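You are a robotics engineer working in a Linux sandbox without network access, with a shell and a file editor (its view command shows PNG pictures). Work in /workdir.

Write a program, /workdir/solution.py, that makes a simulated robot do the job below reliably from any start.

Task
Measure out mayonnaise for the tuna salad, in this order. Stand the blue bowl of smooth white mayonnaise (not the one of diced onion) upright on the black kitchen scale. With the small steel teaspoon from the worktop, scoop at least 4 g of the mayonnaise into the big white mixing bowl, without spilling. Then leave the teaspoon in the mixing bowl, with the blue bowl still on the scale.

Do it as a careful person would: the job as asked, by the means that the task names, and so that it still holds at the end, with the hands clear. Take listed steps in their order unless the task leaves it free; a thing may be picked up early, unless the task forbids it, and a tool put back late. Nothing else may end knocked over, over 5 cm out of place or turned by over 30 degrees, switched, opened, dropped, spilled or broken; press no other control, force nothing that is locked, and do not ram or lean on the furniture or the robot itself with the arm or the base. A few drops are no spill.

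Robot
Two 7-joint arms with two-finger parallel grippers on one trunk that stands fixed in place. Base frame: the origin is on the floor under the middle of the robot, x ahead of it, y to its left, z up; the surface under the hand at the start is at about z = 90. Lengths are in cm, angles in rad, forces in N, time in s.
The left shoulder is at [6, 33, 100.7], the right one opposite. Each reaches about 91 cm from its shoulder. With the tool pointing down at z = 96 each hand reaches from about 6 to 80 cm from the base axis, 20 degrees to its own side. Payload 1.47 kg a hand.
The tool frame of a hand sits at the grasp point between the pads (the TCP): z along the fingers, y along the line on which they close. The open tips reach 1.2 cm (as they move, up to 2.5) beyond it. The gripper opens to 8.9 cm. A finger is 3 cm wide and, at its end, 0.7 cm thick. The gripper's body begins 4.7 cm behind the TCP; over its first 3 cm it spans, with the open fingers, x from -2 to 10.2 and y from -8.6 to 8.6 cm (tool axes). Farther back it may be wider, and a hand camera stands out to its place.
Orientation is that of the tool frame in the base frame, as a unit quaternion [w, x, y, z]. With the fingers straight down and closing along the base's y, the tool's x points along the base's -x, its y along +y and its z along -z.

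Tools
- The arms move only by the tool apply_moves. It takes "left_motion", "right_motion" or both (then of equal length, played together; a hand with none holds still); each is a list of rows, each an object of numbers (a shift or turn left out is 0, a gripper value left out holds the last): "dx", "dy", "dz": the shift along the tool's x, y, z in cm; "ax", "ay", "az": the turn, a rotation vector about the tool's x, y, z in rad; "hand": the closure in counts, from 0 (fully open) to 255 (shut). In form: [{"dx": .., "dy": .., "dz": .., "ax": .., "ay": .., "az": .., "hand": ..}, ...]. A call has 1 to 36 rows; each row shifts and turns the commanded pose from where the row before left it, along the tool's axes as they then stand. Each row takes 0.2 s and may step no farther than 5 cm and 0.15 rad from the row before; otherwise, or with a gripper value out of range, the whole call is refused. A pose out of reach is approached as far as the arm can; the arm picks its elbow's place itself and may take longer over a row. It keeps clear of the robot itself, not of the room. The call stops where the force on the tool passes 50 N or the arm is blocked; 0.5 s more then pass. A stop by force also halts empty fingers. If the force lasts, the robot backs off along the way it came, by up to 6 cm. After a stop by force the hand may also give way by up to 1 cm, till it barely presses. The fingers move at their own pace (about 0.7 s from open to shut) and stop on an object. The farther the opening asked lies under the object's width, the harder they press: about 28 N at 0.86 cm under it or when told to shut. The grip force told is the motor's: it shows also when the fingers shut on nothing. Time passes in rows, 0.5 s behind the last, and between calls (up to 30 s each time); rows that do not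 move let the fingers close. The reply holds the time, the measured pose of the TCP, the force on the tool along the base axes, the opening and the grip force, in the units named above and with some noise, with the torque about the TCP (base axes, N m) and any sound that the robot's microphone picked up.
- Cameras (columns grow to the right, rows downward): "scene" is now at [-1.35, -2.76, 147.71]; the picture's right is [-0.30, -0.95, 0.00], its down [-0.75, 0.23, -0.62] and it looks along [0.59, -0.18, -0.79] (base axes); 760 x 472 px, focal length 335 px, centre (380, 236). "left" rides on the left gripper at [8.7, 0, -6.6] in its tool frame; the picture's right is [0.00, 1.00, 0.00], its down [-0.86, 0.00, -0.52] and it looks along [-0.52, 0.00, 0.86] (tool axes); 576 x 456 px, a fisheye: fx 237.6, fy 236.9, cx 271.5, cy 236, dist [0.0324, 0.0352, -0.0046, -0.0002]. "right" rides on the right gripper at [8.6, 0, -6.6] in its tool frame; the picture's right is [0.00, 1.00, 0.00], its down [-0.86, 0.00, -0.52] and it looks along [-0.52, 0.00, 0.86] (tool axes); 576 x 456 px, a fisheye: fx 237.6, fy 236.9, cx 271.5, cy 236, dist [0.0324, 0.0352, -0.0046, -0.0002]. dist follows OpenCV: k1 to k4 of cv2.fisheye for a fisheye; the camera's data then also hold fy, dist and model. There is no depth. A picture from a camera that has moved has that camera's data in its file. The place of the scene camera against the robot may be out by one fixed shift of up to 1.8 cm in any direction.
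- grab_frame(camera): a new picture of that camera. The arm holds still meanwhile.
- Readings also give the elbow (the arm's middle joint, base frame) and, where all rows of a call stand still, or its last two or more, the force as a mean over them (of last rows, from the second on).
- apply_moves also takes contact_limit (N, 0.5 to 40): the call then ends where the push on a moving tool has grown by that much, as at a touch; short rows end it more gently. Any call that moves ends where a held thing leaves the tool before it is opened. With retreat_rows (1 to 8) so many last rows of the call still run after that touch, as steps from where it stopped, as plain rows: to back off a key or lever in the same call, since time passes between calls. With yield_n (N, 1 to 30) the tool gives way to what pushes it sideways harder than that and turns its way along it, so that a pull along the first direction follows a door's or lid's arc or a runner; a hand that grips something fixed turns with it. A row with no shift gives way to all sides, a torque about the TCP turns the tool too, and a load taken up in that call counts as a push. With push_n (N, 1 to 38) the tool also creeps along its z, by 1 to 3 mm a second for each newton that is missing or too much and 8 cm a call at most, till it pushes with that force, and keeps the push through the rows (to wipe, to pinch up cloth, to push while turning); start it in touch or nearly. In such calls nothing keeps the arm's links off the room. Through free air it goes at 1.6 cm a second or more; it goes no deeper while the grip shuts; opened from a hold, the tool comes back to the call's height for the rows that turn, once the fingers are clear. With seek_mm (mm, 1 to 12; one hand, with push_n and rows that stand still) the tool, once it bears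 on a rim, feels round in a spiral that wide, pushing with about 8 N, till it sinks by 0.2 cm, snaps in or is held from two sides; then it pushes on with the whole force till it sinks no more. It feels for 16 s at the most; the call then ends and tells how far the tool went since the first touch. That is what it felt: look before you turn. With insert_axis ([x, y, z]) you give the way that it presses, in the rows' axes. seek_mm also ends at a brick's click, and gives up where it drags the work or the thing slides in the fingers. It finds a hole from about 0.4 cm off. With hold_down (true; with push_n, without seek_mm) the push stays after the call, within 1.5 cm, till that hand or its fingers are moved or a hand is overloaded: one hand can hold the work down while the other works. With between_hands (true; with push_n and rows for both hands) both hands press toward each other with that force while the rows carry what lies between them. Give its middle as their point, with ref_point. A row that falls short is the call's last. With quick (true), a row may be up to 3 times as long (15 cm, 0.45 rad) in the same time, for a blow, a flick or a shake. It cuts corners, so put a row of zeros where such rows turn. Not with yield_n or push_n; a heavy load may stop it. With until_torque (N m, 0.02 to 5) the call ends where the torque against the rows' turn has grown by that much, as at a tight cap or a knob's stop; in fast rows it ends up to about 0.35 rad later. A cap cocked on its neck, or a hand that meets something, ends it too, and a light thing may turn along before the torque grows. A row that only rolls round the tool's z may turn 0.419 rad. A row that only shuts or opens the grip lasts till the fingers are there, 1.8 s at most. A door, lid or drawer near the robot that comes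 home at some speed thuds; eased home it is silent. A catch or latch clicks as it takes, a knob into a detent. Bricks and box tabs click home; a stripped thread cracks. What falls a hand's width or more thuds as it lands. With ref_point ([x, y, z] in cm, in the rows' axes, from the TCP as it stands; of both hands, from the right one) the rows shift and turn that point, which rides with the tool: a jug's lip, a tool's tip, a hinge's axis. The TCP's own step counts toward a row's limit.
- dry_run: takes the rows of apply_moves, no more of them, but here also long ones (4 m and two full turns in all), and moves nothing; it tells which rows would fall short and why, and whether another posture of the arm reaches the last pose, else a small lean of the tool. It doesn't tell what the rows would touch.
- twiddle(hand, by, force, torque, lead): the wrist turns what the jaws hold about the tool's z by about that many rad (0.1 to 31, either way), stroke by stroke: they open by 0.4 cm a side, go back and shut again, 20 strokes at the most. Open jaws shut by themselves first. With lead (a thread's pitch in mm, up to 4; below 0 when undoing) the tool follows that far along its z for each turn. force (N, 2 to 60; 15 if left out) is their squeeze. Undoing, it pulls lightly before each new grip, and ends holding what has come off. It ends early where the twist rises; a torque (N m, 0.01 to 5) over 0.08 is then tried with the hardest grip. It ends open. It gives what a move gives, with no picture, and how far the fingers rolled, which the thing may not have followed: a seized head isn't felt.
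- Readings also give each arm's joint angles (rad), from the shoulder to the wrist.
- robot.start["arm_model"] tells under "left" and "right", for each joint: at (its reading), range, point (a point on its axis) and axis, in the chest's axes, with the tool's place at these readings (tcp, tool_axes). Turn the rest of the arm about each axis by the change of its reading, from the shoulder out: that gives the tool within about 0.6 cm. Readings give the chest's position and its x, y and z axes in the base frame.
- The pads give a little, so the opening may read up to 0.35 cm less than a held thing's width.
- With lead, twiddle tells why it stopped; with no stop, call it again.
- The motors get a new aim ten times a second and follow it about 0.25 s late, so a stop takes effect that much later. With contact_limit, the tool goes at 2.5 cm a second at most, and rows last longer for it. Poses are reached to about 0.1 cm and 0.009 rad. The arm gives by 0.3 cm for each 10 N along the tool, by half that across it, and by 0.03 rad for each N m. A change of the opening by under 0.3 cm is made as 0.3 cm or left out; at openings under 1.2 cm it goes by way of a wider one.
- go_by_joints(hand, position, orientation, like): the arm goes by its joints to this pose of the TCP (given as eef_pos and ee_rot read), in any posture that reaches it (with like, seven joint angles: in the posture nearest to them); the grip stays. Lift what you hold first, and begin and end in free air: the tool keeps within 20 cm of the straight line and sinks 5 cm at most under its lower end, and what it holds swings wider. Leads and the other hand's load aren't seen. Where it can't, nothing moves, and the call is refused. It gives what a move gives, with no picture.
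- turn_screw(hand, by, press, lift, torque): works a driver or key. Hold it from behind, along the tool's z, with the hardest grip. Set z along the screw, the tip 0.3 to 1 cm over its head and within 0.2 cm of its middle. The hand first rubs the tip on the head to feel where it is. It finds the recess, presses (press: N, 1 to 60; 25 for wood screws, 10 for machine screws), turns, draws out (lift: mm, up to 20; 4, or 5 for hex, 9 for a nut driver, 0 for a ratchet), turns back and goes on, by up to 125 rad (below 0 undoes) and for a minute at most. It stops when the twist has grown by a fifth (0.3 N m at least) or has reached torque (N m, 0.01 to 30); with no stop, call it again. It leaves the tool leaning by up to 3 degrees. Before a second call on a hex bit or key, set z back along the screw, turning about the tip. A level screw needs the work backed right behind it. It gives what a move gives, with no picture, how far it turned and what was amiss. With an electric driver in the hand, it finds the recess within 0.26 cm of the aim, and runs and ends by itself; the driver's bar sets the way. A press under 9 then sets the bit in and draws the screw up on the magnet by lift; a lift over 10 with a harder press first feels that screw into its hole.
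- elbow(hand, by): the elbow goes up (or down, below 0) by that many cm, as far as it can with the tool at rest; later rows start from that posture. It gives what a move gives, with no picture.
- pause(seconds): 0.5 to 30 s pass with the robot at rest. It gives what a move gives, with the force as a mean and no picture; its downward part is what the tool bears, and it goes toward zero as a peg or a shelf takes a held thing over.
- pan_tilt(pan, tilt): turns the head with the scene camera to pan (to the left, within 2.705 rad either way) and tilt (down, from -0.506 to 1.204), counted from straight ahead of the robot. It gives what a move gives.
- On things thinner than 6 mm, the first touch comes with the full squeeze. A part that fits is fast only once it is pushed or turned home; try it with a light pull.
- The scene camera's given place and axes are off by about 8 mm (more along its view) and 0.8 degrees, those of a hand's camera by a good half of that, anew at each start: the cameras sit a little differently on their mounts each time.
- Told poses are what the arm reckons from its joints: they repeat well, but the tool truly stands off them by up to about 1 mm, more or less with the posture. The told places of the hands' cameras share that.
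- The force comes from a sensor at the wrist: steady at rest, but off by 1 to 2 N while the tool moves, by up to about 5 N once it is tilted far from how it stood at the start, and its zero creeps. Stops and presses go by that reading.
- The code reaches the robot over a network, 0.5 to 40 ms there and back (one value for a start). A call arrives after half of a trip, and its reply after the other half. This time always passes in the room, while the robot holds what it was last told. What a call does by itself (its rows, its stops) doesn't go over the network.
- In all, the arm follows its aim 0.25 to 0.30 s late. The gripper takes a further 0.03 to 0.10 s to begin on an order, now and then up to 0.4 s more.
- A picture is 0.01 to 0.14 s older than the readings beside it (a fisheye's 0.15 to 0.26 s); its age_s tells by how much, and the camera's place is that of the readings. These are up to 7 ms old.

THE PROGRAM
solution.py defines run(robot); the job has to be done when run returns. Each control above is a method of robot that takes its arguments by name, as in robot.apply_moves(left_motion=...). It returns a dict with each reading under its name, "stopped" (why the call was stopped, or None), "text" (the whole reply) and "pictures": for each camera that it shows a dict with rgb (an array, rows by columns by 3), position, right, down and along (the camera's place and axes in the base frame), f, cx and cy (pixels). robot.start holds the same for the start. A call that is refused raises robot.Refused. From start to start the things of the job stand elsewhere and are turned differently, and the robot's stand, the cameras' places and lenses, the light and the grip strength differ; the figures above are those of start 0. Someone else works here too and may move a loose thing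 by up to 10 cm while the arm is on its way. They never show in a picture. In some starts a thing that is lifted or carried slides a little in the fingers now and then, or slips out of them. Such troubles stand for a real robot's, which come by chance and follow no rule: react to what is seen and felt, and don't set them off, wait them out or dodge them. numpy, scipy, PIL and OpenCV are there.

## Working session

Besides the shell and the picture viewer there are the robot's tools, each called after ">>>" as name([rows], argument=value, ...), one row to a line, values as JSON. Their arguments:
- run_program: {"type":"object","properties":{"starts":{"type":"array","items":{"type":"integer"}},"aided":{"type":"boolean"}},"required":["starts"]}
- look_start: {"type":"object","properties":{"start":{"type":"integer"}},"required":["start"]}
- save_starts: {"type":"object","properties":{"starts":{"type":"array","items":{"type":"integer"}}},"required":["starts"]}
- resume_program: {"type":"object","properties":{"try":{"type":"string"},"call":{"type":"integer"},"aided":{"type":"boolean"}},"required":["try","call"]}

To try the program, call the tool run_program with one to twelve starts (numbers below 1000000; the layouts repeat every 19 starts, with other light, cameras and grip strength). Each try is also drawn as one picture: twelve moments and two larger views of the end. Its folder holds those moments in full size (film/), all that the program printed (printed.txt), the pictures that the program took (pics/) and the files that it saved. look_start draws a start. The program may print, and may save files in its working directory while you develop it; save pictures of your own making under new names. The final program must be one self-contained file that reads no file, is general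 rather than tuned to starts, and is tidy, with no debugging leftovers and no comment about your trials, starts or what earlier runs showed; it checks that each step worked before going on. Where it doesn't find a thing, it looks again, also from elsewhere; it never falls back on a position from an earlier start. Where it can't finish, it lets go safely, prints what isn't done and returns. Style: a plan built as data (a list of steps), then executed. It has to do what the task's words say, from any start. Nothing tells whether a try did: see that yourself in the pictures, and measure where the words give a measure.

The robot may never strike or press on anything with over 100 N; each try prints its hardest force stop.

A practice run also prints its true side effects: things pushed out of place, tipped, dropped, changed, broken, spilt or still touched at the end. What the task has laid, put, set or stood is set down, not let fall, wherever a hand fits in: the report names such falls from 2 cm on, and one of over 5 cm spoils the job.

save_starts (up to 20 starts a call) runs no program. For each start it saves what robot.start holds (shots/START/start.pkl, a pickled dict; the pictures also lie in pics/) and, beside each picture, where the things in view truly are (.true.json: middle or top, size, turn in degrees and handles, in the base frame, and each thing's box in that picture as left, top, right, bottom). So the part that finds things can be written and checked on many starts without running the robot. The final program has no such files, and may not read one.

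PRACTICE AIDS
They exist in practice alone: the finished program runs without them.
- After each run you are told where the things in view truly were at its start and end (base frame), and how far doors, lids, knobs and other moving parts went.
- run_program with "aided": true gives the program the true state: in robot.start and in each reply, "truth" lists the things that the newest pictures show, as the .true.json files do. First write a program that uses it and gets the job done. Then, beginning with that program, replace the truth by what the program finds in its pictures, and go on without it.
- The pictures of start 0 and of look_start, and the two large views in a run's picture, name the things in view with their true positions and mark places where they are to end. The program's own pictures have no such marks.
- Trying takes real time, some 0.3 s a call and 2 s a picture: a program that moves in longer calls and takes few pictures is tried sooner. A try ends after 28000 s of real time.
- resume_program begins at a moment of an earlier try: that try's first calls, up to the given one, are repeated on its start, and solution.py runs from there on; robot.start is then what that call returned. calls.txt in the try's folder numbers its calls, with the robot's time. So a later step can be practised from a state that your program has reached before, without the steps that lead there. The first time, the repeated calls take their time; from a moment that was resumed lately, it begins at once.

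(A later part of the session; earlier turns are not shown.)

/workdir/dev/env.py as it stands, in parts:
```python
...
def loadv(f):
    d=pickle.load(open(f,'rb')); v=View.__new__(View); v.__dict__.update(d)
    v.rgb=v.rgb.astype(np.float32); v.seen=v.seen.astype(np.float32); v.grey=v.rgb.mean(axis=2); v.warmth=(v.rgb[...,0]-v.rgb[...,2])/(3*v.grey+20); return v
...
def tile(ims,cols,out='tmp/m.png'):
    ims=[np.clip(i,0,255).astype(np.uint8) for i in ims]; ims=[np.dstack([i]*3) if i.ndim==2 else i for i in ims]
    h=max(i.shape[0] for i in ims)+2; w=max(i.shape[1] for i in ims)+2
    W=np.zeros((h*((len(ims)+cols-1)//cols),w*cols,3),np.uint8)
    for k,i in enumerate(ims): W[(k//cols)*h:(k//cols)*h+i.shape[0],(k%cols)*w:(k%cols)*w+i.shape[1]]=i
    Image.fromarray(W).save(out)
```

```bash
cd /workdir && cat src/e_arm.py src/f_kitchen.py src/g_bowl.py
```

```text
# ---------------------------------------------------------------------------- the arms

CAMERA_MOUNT = np.array([8.7, 0.0, -6.6])
CAMERA_LEAN = 31.0
FULL_OPENING = 8.9
TRAVEL_HEIGHT = WORKTOP + 15.0
PARKING = {"left": ((28.0, 48.0, 120.0), aim(20, 15)), "right": ((25.0, -50.0, 120.0), aim(-20, 15))}


class Dropped(Trouble):
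    """What a hand held is no longer between its fingers."""


def box(xs, ys, zs):
    return np.array(list(product(xs, ys, zs)), float)


def finger_parts(opening):
    """Points on the pads and on the links behind them, in the tool's frame: one array for each part."""
    half, tip = opening / 2, 2.5 - 1.3 * (opening / FULL_OPENING) ** 2.5
    return [part for side in (-1, 1) for part in (
        box((-1.5, -0.75, 0, 0.75, 1.5), (side * half, side * (half + 0.68)), tip - np.arange(5.0)),
        box((-0.8, 0, 0.8), (side * half, side * (half + 1.3)), tip - 1.1 - np.arange(5.0)))]


def hand_points(opening):
    """Points on the whole gripper and its camera, in the tool's frame."""
    knuckle = 6.4 + opening / 4
    return np.vstack([*finger_parts(opening),
                      box((-2.5, 0, 2.5), np.linspace(-5.2, 5.2, 5), (-4.7, -8)),
                      box((-1, 1), (-knuckle, knuckle), (-5.0 - opening / 6,)),
                      box((-5.5,), (-2, 2), (-8, -12)),
                      box((7, 10.2), (-1.5, 1.5), (-5.5, -8.5))])


def clearance(points, thing):
    """How far each point stays outside a round thing that stands on the worktop (below 0: inside)."""
    return np.maximum(apart(points, thing.place) - thing.radius, points[..., 2] - thing.place[2])


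class Arm:
    """One arm with its gripper and camera. `readings` is shared by both arms and kept up to date."""

    def __init__(self, robot, readings, side):
        self.robot, self.readings, self.side = robot, readings, side
        self.shift = np.zeros(3)
        self.held, self.held_width = None, 0.0
        model = robot.start["arm_model"][side]
        chest, axes = np.array(robot.start["chest position"]), np.array(robot.start["chest axes"])
        self.rest, self.limits = np.array(model["at"]), np.array(model["range"])
        self.joint_points = chest + np.array(model["point"]) @ axes
        self.joint_axes = np.array(model["axis"]) @ axes
        self.rest_pose = chest + np.array(model["tcp"]) @ axes, (np.array(model["tool_axes"]) @ axes).T
        self.shoulder = self.joint_points[0]

    @property
    def tcp(self):
        return np.array(self.readings[f"{self.side}_eef_pos"], float)

    @property
    def tool(self):
        return Rotation.from_quat(np.roll(self.readings[f"{self.side}_ee_rot"], -1)).as_matrix()

    @property
    def opening(self):
        return self.readings[f"{self.side}_gripper_width"]

    def outward(self, point):
        """The heading from the shoulder to a point."""
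        return bearing(np.asarray(point) - self.shoulder)

    def forward(self, angles):
        """The tool's pose, and a point and the direction of each joint's axis, at these joint angles."""
        rotation, origin, points, axes = np.eye(3), np.zeros(3), [], []
        turns = Rotation.from_rotvec(self.joint_axes * (angles - self.rest)[:, None]).as_matrix()
        for point, axis, step in zip(self.joint_points, self.joint_axes, turns):
            points.append(rotation @ point + origin)
            axes.append(rotation @ axis)
            origin, rotation = origin + rotation @ (point - step @ point), rotation @ step
        return rotation @ self.rest_pose[0] + origin, rotation @ self.rest_pose[1], np.array(points), np.array(axes)

    def posture(self, tcp, tool):
        """Joint angles for a pose with the elbow up and a little bent, or None if it is out of reach."""
        angles = np.array([0.4, 0.2, 0.0, 1.8, 0.0, 1.3, 0.0])
        for _ in range(80):
            now, now_tool, points, axes = self.forward(angles)
            miss = np.r_[(tcp - now) / 30, Rotation.from_matrix(tool @ now_tool.T).as_rotvec()]
            if np.linalg.norm(miss) < 1e-3:
                return angles if angles[3] > 0.7 else None
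            jacobian = np.vstack([np.cross(axes, now - points).T / 30, axes.T])
            jacobian[:, 2] = 0
            change = jacobian.T @ np.linalg.solve(jacobian @ jacobian.T + 1e-3 * np.eye(6), miss)
            angles = angles + change * min(1.0, 0.4 / np.abs(change).max())
            angles[:6] = np.clip(angles[:6], *self.limits[:6].T)
            angles[6] = (angles[6] + np.pi) % (2 * np.pi) - np.pi
        return None

    def reaches(self, tcp, tool):
        return self.posture(tcp, tool) is not None

    def call(self, control, **arguments):
        """Runs a control and returns why it stopped early, if it did. Notices a thing that has slipped out."""
        try:
            self.readings.update(getattr(self.robot, control)(**arguments))
        except self.robot.Refused as refusal:
            raise Trouble(f"the robot refused a move ({refusal})") from refusal
        stopped = self.readings["stopped"]
        log(self.readings["time_s"], self.side, control, self.tcp, 'F', self.readings[f"{self.side}_force"], 'w', self.opening, 'q', np.array(self.readings[f"{self.side}_joint angles"]), 'el', np.round(self.readings[f"{self.side}_elbow"]), stopped or '', self.readings.get('sound', '') if 'sound' in self.readings['text'] else '')  # DEBUG
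        if self.held and ("left the tool" in (stopped or "") or self.opening < self.held_width - 0.55):
            name, self.held = self.held, None
            raise Dropped(f"the {name} slipped out of the fingers")
        return stopped

    def rows(self, poses, speed, turn_rate):
        """Rows of apply_moves that lead straight through the poses, at cm/s and degrees/s."""
        tcp, tool, rows = self.tcp, self.tool, []
        for goal, goal_tool in poses:
            twist = Rotation.from_matrix(tool.T @ goal_tool).as_rotvec()
            seconds = max(np.linalg.norm(goal - tcp) / speed, np.degrees(np.linalg.norm(twist)) / turn_rate)
            count = max(1, int(np.ceil(seconds / 0.2)))
            for _ in range(count):
                values = np.r_[tool.T @ (goal - tcp), twist] / count
                rows.append(dict(zip(("dx", "dy", "dz", "ax", "ay", "az"), map(float, values))))
                tool = tool @ Rotation.from_rotvec(twist / count).as_matrix()
            tcp = np.asarray(goal, float)
        return rows

    def play(self, rows, **options):
        for first in range(0, len(rows), 36):
            stopped = self.call("apply_moves", **{f"{self.side}_motion": rows[first:first + 36]}, **options)
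            if stopped:
                return stopped
        return None

    def move(self, *poses, speed=20.0, turn_rate=40.0):
        """Goes through the poses in free air."""
        stopped = self.play(self.rows(poses, speed, turn_rate))
        if stopped or np.linalg.norm(self.tcp - poses[-1][0]) > 1.0 or angle_between(self.tool, poses[-1][1]) > 5:
            raise Trouble(f"the {self.side} hand did not get where it should ({stopped or 'out of reach'})")

    def feel(self, *poses, limit, speed=2.5, turn_rate=20.0):
        """Goes slowly through the poses; stops and returns True where it meets `limit` newtons."""
        return bool(self.play(self.rows(poses, speed, turn_rate), contact_limit=limit))

    def grip(self, width):
        self.play([{"hand": int(np.clip(255 * (1 - width / FULL_OPENING), 0, 255))}])

    def take(self, name, widths):
        """Shuts the fingers on a thing, and checks by the opening that they hold it."""
        self.grip(widths[0] - 1.0)
        if not widths[0] < self.opening < widths[1]:
            self.grip(widths[1] + 1.5)
            raise Trouble(f"the fingers missed the {name}")
        self.held, self.held_width = name, self.opening

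    def release(self, width):
        self.held = None
        self.grip(width)

    def wait(self, seconds):
        self.call("pause", seconds=seconds)

    def within_reach(self, tcp, tool):
        """The pose, drawn toward the shoulder as far as is needed to reach it."""
        while not self.reaches(tcp, tool) and apart(tcp, self.shoulder) > 30:
            tcp = tcp - 1.5 * towards(self.outward(tcp))
        return tcp, tool

    def rise(self, height=TRAVEL_HEIGHT):
        if self.tcp[2] < height - 0.5:
            self.move(self.within_reach(at_height(self.tcp, height), self.tool), speed=12.0)

    def travel(self, tcp, tool):
        """Goes to a pose over the things on the worktop; the wrist turns the way that avoids its stop."""
        self.rise()
        above = self.within_reach(at_height(tcp, max(tcp[2], TRAVEL_HEIGHT)), tool)
        wrist = [wrap(bearing(axes[:, 1]) + 90 - self.outward(place)) for place, axes in ((self.tcp, self.tool), above)]
        halfway = (self.tcp + above[0]) / 2
        detour = [(halfway, aim(self.outward(halfway) + np.mean(wrist), 15))] if np.ptp(wrist) > 150 else []
        self.move(*detour, above, (tcp, tool))

    def park(self):
        """Goes aside, out of the scene camera's way, into a fresh elbow-up posture."""
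        tcp, tool = np.array(PARKING[self.side][0]), PARKING[self.side][1]
        if np.linalg.norm(self.tcp - tcp) < 1 and angle_between(self.tool, tool) < 5:
            return
        self.rise(TRAVEL_HEIGHT + 8)
        self.call("go_by_joints", hand=self.side, position=tcp.tolist(), like=self.posture(tcp, tool).tolist(),
                  orientation=np.roll(Rotation.from_matrix(tool).as_quat(), 1).tolist())

    def picture(self):
        self.wait(0.5)
        return self.robot.grab_frame(camera=self.side)["pictures"][self.side]

    def look(self):
        """A view from the hand's camera, with the gripper's own parts marked as not seen."""
        view = View(self.picture(), self.shift)
        for part in finger_parts(self.opening):
            view.hide(self.tcp + part @ self.tool.T)
        view.seen[int(view.project(self.tcp + self.tool @ (1.5, 0, -1.5))[1]):] = 0
        view.tcp, view.tool, view.opening = self.tcp, self.tool, self.opening  # DEBUG
        keep(view, self.side)  # DEBUG
        return view

    def look_down_on(self, point, height=26.0, swivel=0.0):
        """Takes the camera over a point, `height` above the worktop, and returns its view."""
        tool = aim(self.outward(point) + swivel, CAMERA_LEAN + 4)
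        self.travel(*self.within_reach(at_height(point, WORKTOP + height) - tool @ CAMERA_MOUNT, tool))
        return self.look()

    def calibrate(self):
        """Finds how the camera sits on its mount; returns whether the fingers showed clearly enough."""
        self.shift, sharpness = camera_shift(self.picture(), self.tcp, self.tool, self.opening)
        log('calib', self.side, self.shift, sharpness)  # DEBUG
        return sharpness > 2.0


# ---------------------------------------------------------------------------- what the robot knows

BLUE_BOWL, MIXING_BOWL, SCALE, SPOON = "blue bowl", "mixing bowl", "scale", "teaspoon"
SEARCH_MIDDLE, SEARCH_HALF = np.array([54.0, 0.0, WORKTOP]), (34.0, 50.0)


class Kitchen:
    """The two arms, where each thing was last seen, and how far the weighing has got."""

    def __init__(self, robot):
        self.robot = robot
        readings = dict(robot.start)
        self.spoon_arm, self.bowl_arm = Arm(robot, readings, "left"), Arm(robot, readings, "right")
        self.arms = (self.spoon_arm, self.bowl_arm)
        self.things = {}
        self.spoon_hold = None
        self.full_weight = None
        self.taken = 0
        self.spoon_loaded = False
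        self.spoonfuls = 0

    def on_scale(self, point, margin=0.0):
        scale = self.things.get(SCALE)
        return scale is not None and all(abs((point - scale.place) @ towards(scale.heading + side)) < half + margin
                                         for side, half in zip((0, 90), SCALE_HALF))

    def ground(self, point):
        """The height of the worktop or the scale under a point."""
        return WORKTOP + SCALE_HEIGHT * self.on_scale(point)

    def spot(self, name, view, near, half):
        """Looks for a thing in one view and remembers it if it is there."""
        if name == SCALE:
            thing = find_scale(view, near, half)
        elif name == MIXING_BOWL:
            thing = find_mixing_bowl(view, near, half)
        else:
            finder, height = (find_mayonnaise, MAYO_HEIGHT) if name == BLUE_BOWL else (find_spoon, 0.0)
            thing = finder(view, at_height(near, self.ground(near) + height), half)
            if thing and self.ground(thing.place) != self.ground(near):
                thing = finder(view, at_height(thing.place, self.ground(thing.place) + height), 4.0)
        log('spot', name, thing, dbg())  # DEBUG
        if thing:
            self.things[name] = thing
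        return thing

    def overview(self, pan=0.0):
        self.bowl_arm.call("pan_tilt", pan=pan, tilt=0.85)
        return View(self.robot.grab_frame(camera="scene")["pictures"]["scene"])

    def guesses(self, name):
        """Places to look for a thing: where it was, where the scene camera shows it, then all over."""
        if name in self.things:
            yield self.things[name].place
        for arm in self.arms:
            if not arm.held:
                arm.park()
        for pan in (0.0, 0.45, -0.45):
            if self.spot(name, self.overview(pan), SEARCH_MIDDLE, SEARCH_HALF):
                yield self.things[name].place
        for y, x in product((25, 0, -25), (-12, 12)):
            yield SEARCH_MIDDLE + (x, y, 0)

    def locate(self, name, arm, height=26.0):
        """Finds a thing from above with a hand's camera; returns it and the view."""
        for guess in self.guesses(name):
            for _ in range(2):
                view = arm.look_down_on(guess, height)
                thing = self.spot(name, view, guess, 14.0)
                if not thing:
                    break
                if apart(thing.place, guess) < 6:
                    return thing, view
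                guess = thing.place
        raise Trouble(f"the {name} was not found")

    def confirm(self, name, arm, tolerance):
        """Looks again from where the hand is; the thing has to be about where it was."""
        before = self.things[name]
        view = arm.look()
        thing = self.spot(name, view, before.place, 2.0) or self.spot(name, view, before.place, 12.0)
        if not thing or apart(thing.place, before.place) > tolerance or abs(wrap(thing.heading - before.heading)) > 12:
            raise Trouble(f"the {name} is no longer where it was")
        return thing


def survey(kitchen):
    for arm in kitchen.arms:
        arm.park()
        if not arm.calibrate():
            arm.look_down_on(arm.shoulder + (45, 0, 0))
            arm.calibrate()
            arm.park()
    view = kitchen.overview()
    for name in (SCALE, MIXING_BOWL, BLUE_BOWL, SPOON):
        if not kitchen.spot(name, view, SEARCH_MIDDLE, SEARCH_HALF):
            kitchen.locate(name, kitchen.spoon_arm if name == SPOON else kitchen.bowl_arm)


def all_found(kitchen):
    return len(kitchen.things) == 4


# ---------------------------------------------------------------------------- the blue bowl

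BOWL_LEAN = 30.0
BOWL_LIFT = SCALE_HEIGHT + 0.7


def way_out(heading):
    """The hand's shift for each cm of height, as it comes to the bowl and leaves with it."""
    return UP - 0.27 * towards(heading)


def bowl_grasp(bowl, heading):
    tool = aim(heading, BOWL_LEAN)
    return bowl.place + 0.25 * tool[:, 2], tool


def best_bowl_heading(arm, bowl, others):
    """The heading at which both fingers go down beside the bowl with most room from its neighbours."""
    def crowding(heading):
        tcp, tool = bowl_grasp(bowl, heading)
        swept = tcp + hand_points(FULL_OPENING) @ tool.T + np.arange(0, 4, 0.25)[:, None, None] * way_out(heading)
        return (sum(max(0.0, 0.6 - clearance(swept, other).min()) ** 2 for other in others)
                + 1e-5 * wrap(heading - arm.outward(bowl.place)) ** 2)

    for heading in sorted(arm.outward(bowl.place) + np.arange(-90, 91, 2), key=crowding):
        tcp, tool = bowl_grasp(bowl, heading)
        if arm.reaches(tcp, tool) and arm.reaches(tcp + 4.5 * way_out(heading), tool):
            log('heading', heading, crowding(heading))  # DEBUG
            return heading
    raise Trouble("the blue bowl is out of reach")


def carrying_way(bowl, grasp, start, goal, others):
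    """Shifts of the held bowl from `start` to `goal`: low, and over bare worktop where there is a way."""
    tcp, tool = grasp
    body = np.vstack([bowl.place + ellipse(radius, radius, 16) - depth * UP
                      for radius, depth in ((2.3, MAYO_HEIGHT), (3.2, 3.5), (3.8, 2.2), (MAYO_RADIUS, 0.5))])
    carried = np.vstack([body, tcp + hand_points(8.3) @ tool.T])

    def laid_out(corner):
        shifts = np.vstack([np.linspace(start, corner, 9), np.linspace(corner, goal, 13)[1:]])
        points = carried + shifts[:, None]
        overhang = np.zeros(len(shifts))
        rise = np.zeros(len(shifts))
        for other in others:
            within = apart(points, other.place) < other.radius + (0.8 if other.radius > 8 else -0.1)
            rise = np.maximum(rise, np.where(within, other.place[2] + 0.5 - points[..., 2], 0).max(axis=1))
            overhang += np.clip(other.radius + 3.5 - apart(bowl.place + shifts, other.place), 0, 3.5)
        shifts[:, 2] += ndimage.maximum_filter1d(rise, 3)
        lengths = apart(shifts[1:], shifts[:-1])
        return (lengths * (1 + 1.5 * overhang[1:] + 3 * rise[1:])).sum(), shifts

    corners = plan_grid((2 * start + goal) / 3, 12.0, 1.5).reshape(-1, 3)
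    return min((laid_out(corner) for corner in corners), key=lambda way: way[0])[1]


def grip_bowl(kitchen):
    """Takes the blue bowl across its rim; returns the hand's heading and the dishes round it."""
    arm = kitchen.bowl_arm
    arm.grip(FULL_OPENING)
    bowl, view = kitchen.locate(BLUE_BOWL, arm)
    views = [view] + [arm.look_down_on(bowl.place + 11 * towards(arm.outward(bowl.place) + side)) for side in (-125, 125)]
    others = [dish for dish in find_dishes(views, bowl.place, 14.0) if apart(dish.place, bowl.place) > MAYO_RADIUS
              and clearance(at_height(dish.place, WORKTOP), kitchen.things[MIXING_BOWL]) > 0]
    for d in others: log('   dish', d.place - at_height(bowl.place, 90), d.radius, d.heading)  # DEBUG
    others.append(kitchen.things[MIXING_BOWL])
    heading = best_bowl_heading(arm, bowl, others)
    tcp, tool = bowl_grasp(bowl, heading)
    arm.travel(tcp + 4.5 * way_out(heading), tool)
    tcp, tool = bowl_grasp(kitchen.confirm(BLUE_BOWL, arm, 1.5), heading)
    try:
        if arm.feel((tcp + 3.5 * way_out(heading), tool), (tcp, tool), limit=4) and arm.tcp[2] > tcp[2] + 0.6:
            raise Trouble("a finger met something beside the blue bowl")
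        kitchen.confirm(BLUE_BOWL, arm, 0.8)
        arm.take(BLUE_BOWL, (7.7, 8.7))
    except Trouble:
        arm.move((arm.tcp + 4.5 * way_out(heading), tool), speed=5.0)
        raise
    return heading, others


def stand_bowl_on_scale(kitchen):
    arm = kitchen.bowl_arm
    kitchen.locate(MIXING_BOWL, arm, 32.0)
    kitchen.locate(SCALE, arm)
    heading, others = grip_bowl(kitchen)
    bowl, tcp, tool = kitchen.things[BLUE_BOWL], arm.tcp, aim(heading, BOWL_LEAN)
    lift = max(0.7, WORKTOP + BOWL_LIFT + MAYO_HEIGHT - bowl.place[2])
    arm.move((tcp + lift * way_out(heading), tool), speed=3.0)
    for _ in range(3):
        scale = kitchen.things[SCALE]
        goal = at_height(scale.points((PAN_OFFSET, 0, 0)) - bowl.place, lift)
        if apart(arm.tcp - tcp, goal) < 1.5:
            break
        way = carrying_way(bowl, (tcp, tool), at_height(arm.tcp - tcp, lift), goal, others)
        log('way', way[::2].round(1))  # DEBUG
        arm.move(*[(tcp + shift, tool) for shift in way], speed=10.0)
        kitchen.spot(SCALE, arm.look(), scale.place, 12.0)
    set_bowl_down(arm)


def set_bowl_down(arm):
    arm.feel((at_height(arm.tcp, WORKTOP + MAYO_HEIGHT - 1.0), arm.tool), limit=3.5, speed=1.0)
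    arm.release(FULL_OPENING)
    arm.move((arm.tcp - 5 * arm.tool[:, 2] + UP, arm.tool), speed=6.0)


def bowl_stands_on_scale(kitchen):
    """Seen from above: a level blue rim over the pan, and a weight on the display."""
    arm = kitchen.bowl_arm
    scale, view = kitchen.locate(SCALE, arm)
    pan = scale.points((PAN_OFFSET, 0, 0))
    bowl = kitchen.spot(BLUE_BOWL, view, pan, 10.0)
    log('weight', read_scale(view, scale), dbg())  # DEBUG
    arm.park()
    return bowl is not None and apart(bowl.place, pan) < 3.0
```

```bash
cd /workdir && cat src/h_spoon.py src/i_scoop.py src/z_plan.py; cut -c1-200 src/d_read.py
```

```text
# ---------------------------------------------------------------------------- the teaspoon

SPOON_LEAN, SPOON_GRIP, SPOON_OPENING = 45.0, -4.7, 2.6


class Surroundings:
    """A plan of the worktop round the spoon: how far each place is from other things and from the edge."""

    def __init__(self, view, spoon):
        self.cell = 0.5
        self.grid = plan_grid(at_height(spoon.place, WORKTOP), 30.0, self.cell)
        seen = view.sample(view.seen, self.grid) > 0.9
        bare = (view.sample(view.foreign(), self.grid) < 0.65) & seen
        for point in spoon.points(np.linspace((-7, 0, 0), (6, 0, 0), 14)):
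            bare |= apart(self.grid, point) < 2.2
        bare = ndimage.binary_opening(ndimage.binary_closing(bare), iterations=2)
        worktop = np.zeros(bare.shape, np.uint8)
        cv2.fillConvexPoly(worktop, cv2.convexHull(cv2.findNonZero(bare.astype(np.uint8))), 1)
        occupied = ndimage.binary_opening((worktop > 0) & seen & ~bare, iterations=2)
        self.from_things = ndimage.distance_transform_edt(~occupied) * self.cell
        self.from_anything = ndimage.distance_transform_edt(bare) * self.cell

    def room_at(self, points):
        cells = (points - self.grid[0, 0])[..., :2] / self.cell
        return ndimage.map_coordinates(self.from_things, cells.T, order=1, mode="nearest").min()

    def free_spot(self, near):
        """The nearest place where the spoon can be turned right round."""
        return self.grid[peak(np.minimum(self.from_anything, 10.5) - 0.1 * apart(self.grid, near))]


def spoon_grasp(spoon, along, lean, flip=0.0):
    """The pose in which the pads' lowest corners are just off the ground, either side of the handle."""
    tool = aim(spoon.heading + flip, lean)
    lowest = (np.vstack(finger_parts(0.8)) @ tool.T)[:, 2].min()
    return spoon.points((along, 0, -0.8 + 0.08 - lowest)), tool


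def pinch_spoon(kitchen, along, lean, flip=0.0):
    arm = kitchen.spoon_arm
    arm.grip(SPOON_OPENING)
    tcp, tool = spoon_grasp(kitchen.things[SPOON], along, lean, flip)
    arm.travel(tcp + 3.5 * UP, tool)
    tcp, tool = spoon_grasp(kitchen.confirm(SPOON, arm, 2.0), along, lean, flip)
    if arm.feel((tcp + 2 * UP, tool), (tcp, tool), limit=4) and arm.tcp[2] > tcp[2] + 0.4:
        raise Trouble("a finger met something beside the teaspoon")
    kitchen.confirm(SPOON, arm, 0.8)
    arm.take(SPOON, (0.35, 1.2))


def can_take_for_scooping(arm, spoon, surroundings):
    tcp, tool = spoon_grasp(spoon, SPOON_GRIP, SPOON_LEAN)
    return (abs(wrap(spoon.heading - arm.outward(spoon.place))) < 100
            and surroundings.room_at(spoon.points([(-4, 0, 0), (-7, 0, 0)])) > 3.3
            and surroundings.room_at(spoon.points([(-11, 0, 0), (-15, 0, 0)])) > 5.0
            and arm.reaches(tcp, tool))


def turn_spoon(kitchen, surroundings):
    """Lays the spoon on a free spot with its handle toward the arm."""
    arm, spoon = kitchen.spoon_arm, kitchen.things[SPOON]
    flips = (0, 180) if abs(wrap(spoon.heading - arm.outward(spoon.place))) < 135 else (180, 0)
    grasps = [(-1.5, lean, flip) for lean in (0, 10, -10, 20, -20) for flip in flips]
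    grasp = next((g for g in grasps if arm.reaches(spoon_grasp(spoon, *g)[0] + 3.5 * UP, spoon_grasp(spoon, *g)[1])), None)
    if grasp is None:
        raise Trouble("the teaspoon is out of reach")
    spot = surroundings.free_spot(spoon.place)
    laid = Thing(spot + 0.8 * UP, arm.outward(spot) - (45 if grasp[2] else 20))
    log('turn spoon', grasp, laid)  # DEBUG
    pinch_spoon(kitchen, *grasp)
    tcp, tool = spoon_grasp(laid, *grasp)
    raised = (arm.tcp[2] - tcp[2] + 1.2) * UP
    wrist = [wrap(heading + grasp[2] - arm.outward(spot)) for heading in (spoon.heading, laid.heading)]
    turning = [spoon_grasp(Thing(laid.place + raised, laid.heading + angle - wrist[1]), *grasp)
               for angle in np.linspace(*wrist, 5)]
    arm.move((arm.tcp + 1.2 * UP, arm.tool), *turning, speed=8.0)
    lay_spoon_down(arm, tcp[2])


def lay_spoon_down(arm, height):
    arm.feel((at_height(arm.tcp, height), arm.tool), limit=2.5, speed=1.5)
    arm.release(SPOON_OPENING)
    arm.move((arm.tcp - 4 * arm.tool[:, 2], arm.tool), speed=5.0)


def take_spoon(kitchen):
    """Takes the spoon by the end of its handle, the fingers slanting along it as a hand would."""
    arm = kitchen.spoon_arm
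    arm.grip(FULL_OPENING)
    spoon, view = kitchen.locate(SPOON, arm)
    surroundings = Surroundings(view, spoon)
    if not can_take_for_scooping(arm, spoon, surroundings):
        turn_spoon(kitchen, surroundings)
        kitchen.things[SPOON] = Thing(arm.tcp)
        kitchen.locate(SPOON, arm)
    pinch_spoon(kitchen, SPOON_GRIP, SPOON_LEAN)
    spoon = kitchen.things[SPOON]
    head = arm.tool.T @ (spoon.points((HEAD_OFFSET, 0, -0.3)) - arm.tcp) * (1, 0, 1)
    kitchen.spoon_hold = Hold(head, SPOON_LEAN)
    log('head', head)  # DEBUG
    arm.look()  # DEBUG
    arm.move((arm.tcp + 8.5 * UP, arm.tool), speed=8.0)


@dataclass
class Hold:
    """How the spoon sits in the hand: its head in the tool's frame, and the lean at which it is level."""
    head: np.ndarray
    lean: float

    def pose(self, head_place, heading, dip=0.0, spin=0.0):
        """The tool's pose for the head at a place, dipped from level, and spun round the tool's axis."""
        tool = aim(heading, self.lean - dip) @ turn("z", spin)
        return head_place - tool @ self.head, tool


# ---------------------------------------------------------------------------- scooping

GRAMS_WANTED = 4
GRAMS_SPARE = 4  # for the film that stays on the spoon and the display's rounding
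MIXING_FLOOR = WORKTOP + 1.0
CARRY_HEIGHT = WORKTOP + MIXING_HEIGHT + 2.4
# The spoon's head through the blue bowl: cm forward of its middle, cm over its rim, degrees of dip.
SCOOP_STROKE = ((-1.4, 0.5, 55), (-1.3, -1.7, 55), (0.3, -2.0, 30), (0.5, -0.6, 15), (0.4, 1.8, 0))


def scooping_heading(kitchen):
    return kitchen.spoon_arm.outward(kitchen.things[BLUE_BOWL].place) - 22


def weigh(kitchen):
    """Reads the scale with the spoon held level over the blue bowl; None if no view shows the digits."""
    arm = kitchen.spoon_arm
    for swivel, height in ((0, 1.8), (-25, 1.8), (-25, 6.0), (10, 6.0), (-45, 3.0)):
        arm.move(kitchen.spoon_hold.pose(kitchen.things[BLUE_BOWL].place + height * UP,
                                         scooping_heading(kitchen) + swivel), speed=10.0)
        arm.wait(1.0)
        view = arm.look()
        kitchen.spot(SCALE, view, kitchen.things[SCALE].place, 3.0)
        grams = read_scale(view, kitchen.things[SCALE])
        log('weight', grams, dbg())  # DEBUG
        if grams is not None:
            return grams
    return None


def fill_spoon(kitchen):
    arm, hold = kitchen.spoon_arm, kitchen.spoon_hold
    heading = scooping_heading(kitchen)
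    beside = kitchen.things[BLUE_BOWL].place - 6 * towards(heading)
    arm.move(hold.pose(at_height(beside, max(beside[2] + 2.5, (arm.tcp + arm.tool @ hold.head)[2])), heading), speed=15.0)
    bowl = kitchen.confirm(BLUE_BOWL, arm, 3.0)
    if kitchen.full_weight is None:
        kitchen.full_weight = weigh(kitchen)
    stroke = [hold.pose(bowl.place + forward * towards(heading) + over * UP, heading, dip)
              for forward, over, dip in SCOOP_STROKE]
    arm.move((stroke[0][0] + 2.5 * UP, stroke[0][1]), speed=12.0)
    kitchen.spoon_loaded = True
    if arm.feel(*stroke, limit=4, speed=2.0, turn_rate=17.0):
        arm.move((arm.tcp + 4.5 * UP, arm.tool), stroke[-1], speed=3.0, turn_rate=17.0)
    arm.wait(1.5)
    grams = weigh(kitchen)
    if None not in (grams, kitchen.full_weight):
        kitchen.taken = kitchen.full_weight - grams


def tipping_poses(arm, hold, mixing):
    """From level to upright over the mixing bowl, by a half turn of the wrist that the arm can make."""
    outward = arm.outward(mixing.place)
    for short, swivel, way in product((2.5, 4.0), (0, -20, 20), (1, -1)):
        spot = mixing.place - short * towards(outward)
        poses = [hold.pose(at_height(spot, CARRY_HEIGHT - 4.2 * share), outward + swivel, -8 * share, way * 180 * share)
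                 for share in np.linspace(0, 1, 10)]
        if "every row is in reach" in arm.robot.dry_run(**{f"{arm.side}_motion": arm.rows(poses, 40.0, 60.0)})["text"]:
            log('tipping', short, swivel, way)  # DEBUG
            return poses
    raise Trouble("the mixing bowl is out of reach")


def empty_spoon(kitchen):
    arm, hold = kitchen.spoon_arm, kitchen.spoon_hold
    head = arm.tcp + arm.tool @ hold.head
    poses = tipping_poses(arm, hold, kitchen.things[MIXING_BOWL])
    arm.move((arm.tcp + (CARRY_HEIGHT - head[2]) * UP, arm.tool), poses[0], speed=10.0)
    kitchen.confirm(MIXING_BOWL, arm, 1.5)
    arm.move(*poses[1:], speed=10.0)
    arm.wait(3.0)
    up, down = ({axis: float(value) for axis, value in zip(("dx", "dy", "dz"), arm.tool.T @ UP * rise)} for rise in (7, -7))
    for _ in range(2):
        arm.play([up, down] * 4 + [{}] * 4, quick=True)
    arm.look()
    arm.move(*poses[-2::-1], speed=10.0)
    arm.look()
    kitchen.spoon_loaded = False
    kitchen.spoonfuls += 1


def scoop_mayonnaise(kitchen):
    if not kitchen.spoon_arm.held:
        take_spoon(kitchen)
    if not kitchen.spoon_loaded:
        fill_spoon(kitchen)
    empty_spoon(kitchen)


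def enough_scooped(kitchen):
    return not kitchen.spoon_loaded and kitchen.taken >= GRAMS_WANTED + GRAMS_SPARE


def leave_spoon(kitchen):
    """Rests the spoon's tip on the mixing bowl's floor, its handle close over the wall, and lets go."""
    arm, hold = kitchen.spoon_arm, kitchen.spoon_hold
    mixing = kitchen.confirm(MIXING_BOWL, arm, 12.0)
    heading = arm.outward(mixing.place)
    tcp, tool = hold.pose(at_height(mixing.place + 2.2 * towards(heading), MIXING_FLOOR + 0.8), heading, 26.0)
    arm.move((tcp + 6 * UP - 1.5 * towards(heading), tool), (tcp + 2.0 * UP, tool), speed=8.0)
    lay_spoon_down(arm, tcp[2])
    arm.look()
    arm.park()


# ---------------------------------------------------------------------------- the plan

@dataclass
class Step:
    goal: str
    action: object
    check: object
    attempts: int


PLAN = [
    Step("find the scale, both bowls and the teaspoon", survey, all_found, 2),
    Step("stand the blue bowl on the scale", stand_bowl_on_scale, bowl_stands_on_scale, 6),
    Step("scoop the mayonnaise into the mixing bowl", scoop_mayonnaise, enough_scooped, 6),
    Step("leave the teaspoon in the mixing bowl", leave_spoon, lambda kitchen: True, 3),
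]


def carry_out(step, kitchen):
    for _ in range(step.attempts):
        try:
            step.action(kitchen)
            if step.check(kitchen):
                return True
        except Trouble as trouble:
            print(f"{step.goal}: {trouble}")
            log('TROUBLE', trouble)  # DEBUG
            kitchen.robot.grab_frame(camera='scene')  # DEBUG
            if 'not found' in str(trouble): return False  # DEBUG
    return False


def run(robot):
    kitchen = Kitchen(robot)
    for index, step in enumerate(PLAN):
        if not carry_out(step, kitchen):
            print("Not done: " + "; ".join(rest.goal for rest in PLAN[index:]))
            return
    print(f"Done: by the scale, {kitchen.taken} g went out of the blue bowl in {kitchen.spoonfuls} spoonful(s).")
# ---------------------------------------------------------------------------- reading the scale

DIGIT_PITCH, DIGIT_CELL = 1.11, 0.155
# The display's digits 0 to 9: ink from 0 to 9 in ten rows of seven cells.
DIGITS = (
    "0145310 2798951 4952682 6820593 6820494 6820494 6930593 4952782 1798951 0144310",
    "0134200 1589510 3658510 1138510 0038510 0038510 0038500 1148511 3789874 2333332",
    "0245410 2788861 4741693 1101683 0014861 0158620 1585100 4872111 6988874 2334331",
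    "0245310 3888961 5731682 1101682 0158840 0146861 1211594 6731694 4888972 0244420",
    "0002430 0017961 0158961 0375761 1652761 5722761 7867985 4545874 0002761 0001320",
    "2444430 4987661 5841110 5854410 5988972 3432694 1100495 5732694 4888861 1244410",
    "0135420 1688871 3852452 5833310 6977862 6952594 5830495 4852584 1688862 0134310",
    "3555552 5777993 1112772 0005830 0038610 0169300 0287100 0496000 0494000 0132000",
    "1245410 3787871 5941693 5841682 2787850 4865772 7820495 6830595 4876872 1355420",
    "0134310 2788851 5942682 6820594 5941694 3787894 1233584 3532682 3888851 0245310",
)


def standardised(values):
    values = values - values.mean(axis=-1, keepdims=True)
    return values / (np.linalg.norm(values, axis=-1, keepdims=True) + 1e-9)


def display_picture(view, scale, cell):
    """The scale's display, upright and cut to its frame."""
    light = np.log(view.rgb[..., 1] + 10)

    def frame(pose, local):
        return Thing(at_height(pose, scale.place[2]), pose[2]).points(local * pose[3])

    def fit(band):
        inner, outer = (rectangle(*np.add(DISPLAY_HALF, side * band)) for side in (-1, 1))
        return lambda pose: view.contrast(light, frame(pose, inner), frame(pose, outer))

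    rough = max((np.r_[place[:2], scale.heading, 1.0] for place in
                 scale.points(plan_grid((DISPLAY_OFFSET, 0, 0), 1.2, 0.2)).reshape(-1, 3)), key=fit(0.2))
    best, _ = climb(fit(0.09), rough, [0.1, 0.1, 1.5, 0.02], 3)
    return view.sample(view.grey, frame(best, plan_grid(np.zeros(3), DISPLAY_HALF, cell)))[::-1, ::-1]


def digit_ink(picture, cell, middle):
    """Ten rows of seven cells round `middle`, given as cm (down, right) from the display's middle."""
    rows, columns = np.meshgrid(np.arange(10) - 4.5, np.arange(7) - 3.0, indexing="ij")
    where = [(offset + steps * DIGIT_CELL) / cell + (size - 1) / 2
             for offset, steps, size in zip(middle, (rows, columns), picture.shape)]
    return -ndimage.map_coordinates(picture, where, order=1, mode="nearest").ravel()


def read_scale(view, scale):
    """The grams shown, or None if the display cannot be made out in this view."""
    cell = 0.04
    picture = cv2.GaussianBlur(display_picture(view, scale, cell), (0, 0), 1.2)
    patterns = standardised(np.array([[int(ink) for ink in digit.replace(" ", "")] for digit in DIGITS], float))
    for count in (3, 2):
        matches = []
        for index in range(count):
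            right = (index - (count - 1) / 2) * DIGIT_PITCH - 0.89
            inks = [digit_ink(picture, cell, (-0.2 + down, right + aside))
                    for down, aside in product((-0.06, 0, 0.06), repeat=2)]
            matches.append((standardised(np.array(inks)) @ patterns.T).max(axis=0))
        ranked = np.sort(matches, axis=1)
        DEBUG.update({f'best{count}': ranked[:, -1].min(), f'gap{count}': (ranked[:, -1] - ranked[:, -2]).min()})  # DEBUG
        if ranked[:, -1].min() > 0.85 and (ranked[:, -1] - ranked[:, -2]).min() > 0.05:
            return int("".join(str(digit) for digit in np.argmax(matches, axis=1)))
    return None
```

```bash
cd /workdir && ls runs; ls runs/008_start11 | head -60; grep -n -A2 -B6 "spot blue bowl None" runs/008_start11/log.txt | head -40 | cut -c1-220
```

```text
002_start0
003_start0
004_start11
005_start11
006_start11
007_start11
008_start0
008_start11
calls.txt
film
film.png
log.txt
pics
printed.txt
solution.py
v001_right.pkl
v002_right.pkl
v003_right.pkl
v004_right.pkl
v005_right.pkl
v006_right.pkl
v007_right.pkl
v008_right.pkl
v009_right.pkl
v010_right.pkl
v011_right.pkl
v012_right.pkl
v013_right.pkl
v014_right.pkl
v015_right.pkl
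v016_right.pkl
v017_right.pkl
v018_right.pkl
v019_right.pkl
v020_right.pkl
v021_right.pkl
v022_right.pkl
v023_right.pkl
v024_right.pkl
v025_right.pkl
v026_right.pkl
v027_right.pkl
v028_right.pkl
v029_right.pkl
v030_right.pkl
v031_right.pkl
v032_right.pkl
v033_right.pkl
v034_right.pkl
v035_right.pkl
v036_right.pkl
v037_right.pkl
v038_right.pkl
v039_right.pkl
v040_right.pkl
v041_right.pkl
v042_right.pkl
46-34.0 right pause [68.46, -4.17, 99.04] F [0.1, 0.4, -0.4] w 8.87 q [-2.05, -0.61, 2.2, 1.55, 0.97, 0.89, -0.98] el [19.0, -18.0, 123.0]  
47-  [v006_right]
48-spot blue bowl <[69.3, -3.4, 94.7] h0.0 r4.15> score=0.124 grain=0.009 bright=196.256 blue=0.172 second=0.000 edge=0.121
49-36.8 right apply_moves [69.43, -3.28, 94.46] F [0.2, -0.1, -0.1] w 8.87 q [-2.1, -0.68, 2.28, 1.55, 1.03, 0.83, -1.03] el [20.0, -17.0, 121.0]  
50-37.8 right pause [69.43, -3.3, 94.48] F [0.1, 0.2, -0.2] w 8.87 q [-2.1, -0.68, 2.28, 1.55, 1.03, 0.83, -1.03] el [20.0, -17.0, 121.0]  
51-  [v007_right]
52:spot blue bowl None 
53:spot blue bowl None 
54-39.5 right apply_moves [68.58, -4.17, 98.95] F [0.1, -0.1, -0.5] w 8.87 q [-2.06, -0.61, 2.21, 1.55, 0.96, 0.89, -0.98] el [19.0, -18.0, 123.0]  
55-TROUBLE the blue bowl is no longer where it was
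--
91-63.0 right pause [68.51, -4.16, 98.94] F [-0.3, -0.1, -0.4] w 8.87 q [-1.98, -0.69, 2.07, 1.54, 1.08, 0.96, -1.02] el [18.0, -16.0, 122.0]  
92-  [v013_right]
93-spot blue bowl <[69.13, -3.45, 94.7] h0.0 r4.15> score=0.117 grain=0.009 bright=186.949 blue=0.170 second=0.000 edge=0.116
94-65.6 right apply_moves [69.17, -3.33, 94.51] F [-0.2, 0.3, -0.3] w 8.87 q [-2.01, -0.76, 2.13, 1.55, 1.15, 0.9, -1.06] el [20.0, -15.0, 120.0]  
95-66.6 right pause [69.16, -3.32, 94.49] F [0.1, 0.1, -0.3] w 8.87 q [-2.01, -0.76, 2.13, 1.55, 1.15, 0.9, -1.06] el [20.0, -15.0, 120.0]  
96-  [v014_right]
97:spot blue bowl None 
98:spot blue bowl None 
99-68.2 right apply_moves [68.33, -4.28, 99.0] F [0.0, 0.1, -0.4] w 8.87 q [-1.96, -0.69, 2.05, 1.55, 1.08, 0.96, -1.02] el [18.0, -16.0, 122.0]  
100-TROUBLE the blue bowl is no longer where it was
--
136-90.1 right pause [68.36, -4.16, 98.95] F [0.1, -0.4, -0.6] w 8.87 q [-1.92, -0.77, 1.93, 1.53, 1.19, 1.05, -1.05] el [18.0, -14.0, 120.0]  
137-  [v020_right]
138-spot blue bowl <[69.25, -3.4, 94.7] h0.0 r4.15> score=0.129 grain=0.009 bright=207.644 blue=0.168 second=0.000 edge=0.123
139-92.9 right apply_moves [69.37, -3.26, 94.47] F [0.2, -0.3, -0.9] w 8.87 q [-1.96, -0.84, 2.0, 1.52, 1.27, 1.0, -1.1] el [19.0, -13.0, 119.0]  
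140-94.0 right pause [69.36, -3.27, 94.49] F [-0.2, -0.1, -0.8] w 8.87 q [-1.96, -0.84, 2.0, 1.53, 1.27, 1.0, -1.1] el [19.0, -13.0, 119.0]  
141-  [v021_right]
142:spot blue bowl None 
143:spot blue bowl None 
144-95.6 right apply_moves [68.53, -4.21, 98.92] F [0.1, 0.1, -0.6] w 8.87 q [-1.92, -0.78, 1.93, 1.54, 1.2, 1.04, -1.06] el [18.0, -14.0, 120.0]  
145-TROUBLE the blue bowl is no longer where it was
--
181-117.2 right pause [68.46, -4.15, 98.97] F [0.0, -0.2, -0.2] w 8.87 q [-1.88, -0.86, 1.82, 1.53, 1.31, 1.13, -1.08] el [18.0, -13.0, 119.0]  
182-  [v027_right]
183-spot blue bowl <[69.25, -3.4, 94.7] h0.0 r4.15> score=0.118 grain=0.009 bright=189.868 blue=0.170 second=0.000 edge=0.124
184-120.0 right apply_moves [69.34, -3.26, 94.43] F [0.1, -0.5, -0.6] w 8.87 q [-1.92, -0.93, 1.89, 1.53, 1.38, 1.07, -1.12] el [19.0, -12.0, 117.0]  
185-121.1 right pause [69.32, -3.25, 94.46] F [0.1, -0.3, -0.3] w 8.87 q [-1.92, -0.93, 1.89, 1.53, 1.38, 1.07, -1.12] el [19.0, -12.0, 117.0]  
186-  [v028_right]
187:spot blue bowl None 
```

```bash
cd /workdir && cat > tmp/a.py <<'E'
exec(open('dev/env.py').read())
ims=[]
for f in ('runs/008_start11/v006_right.pkl','runs/008_start11/v007_right.pkl','runs/008_start0/v007_right.pkl'):
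    v=loadv(f); ims.append(v.rgb); ims.append(v.rgb*(0.4+0.6*v.seen[...,None]))
tile(ims,2)
E
python3 tmp/a.py
```

```text
(no output)
```

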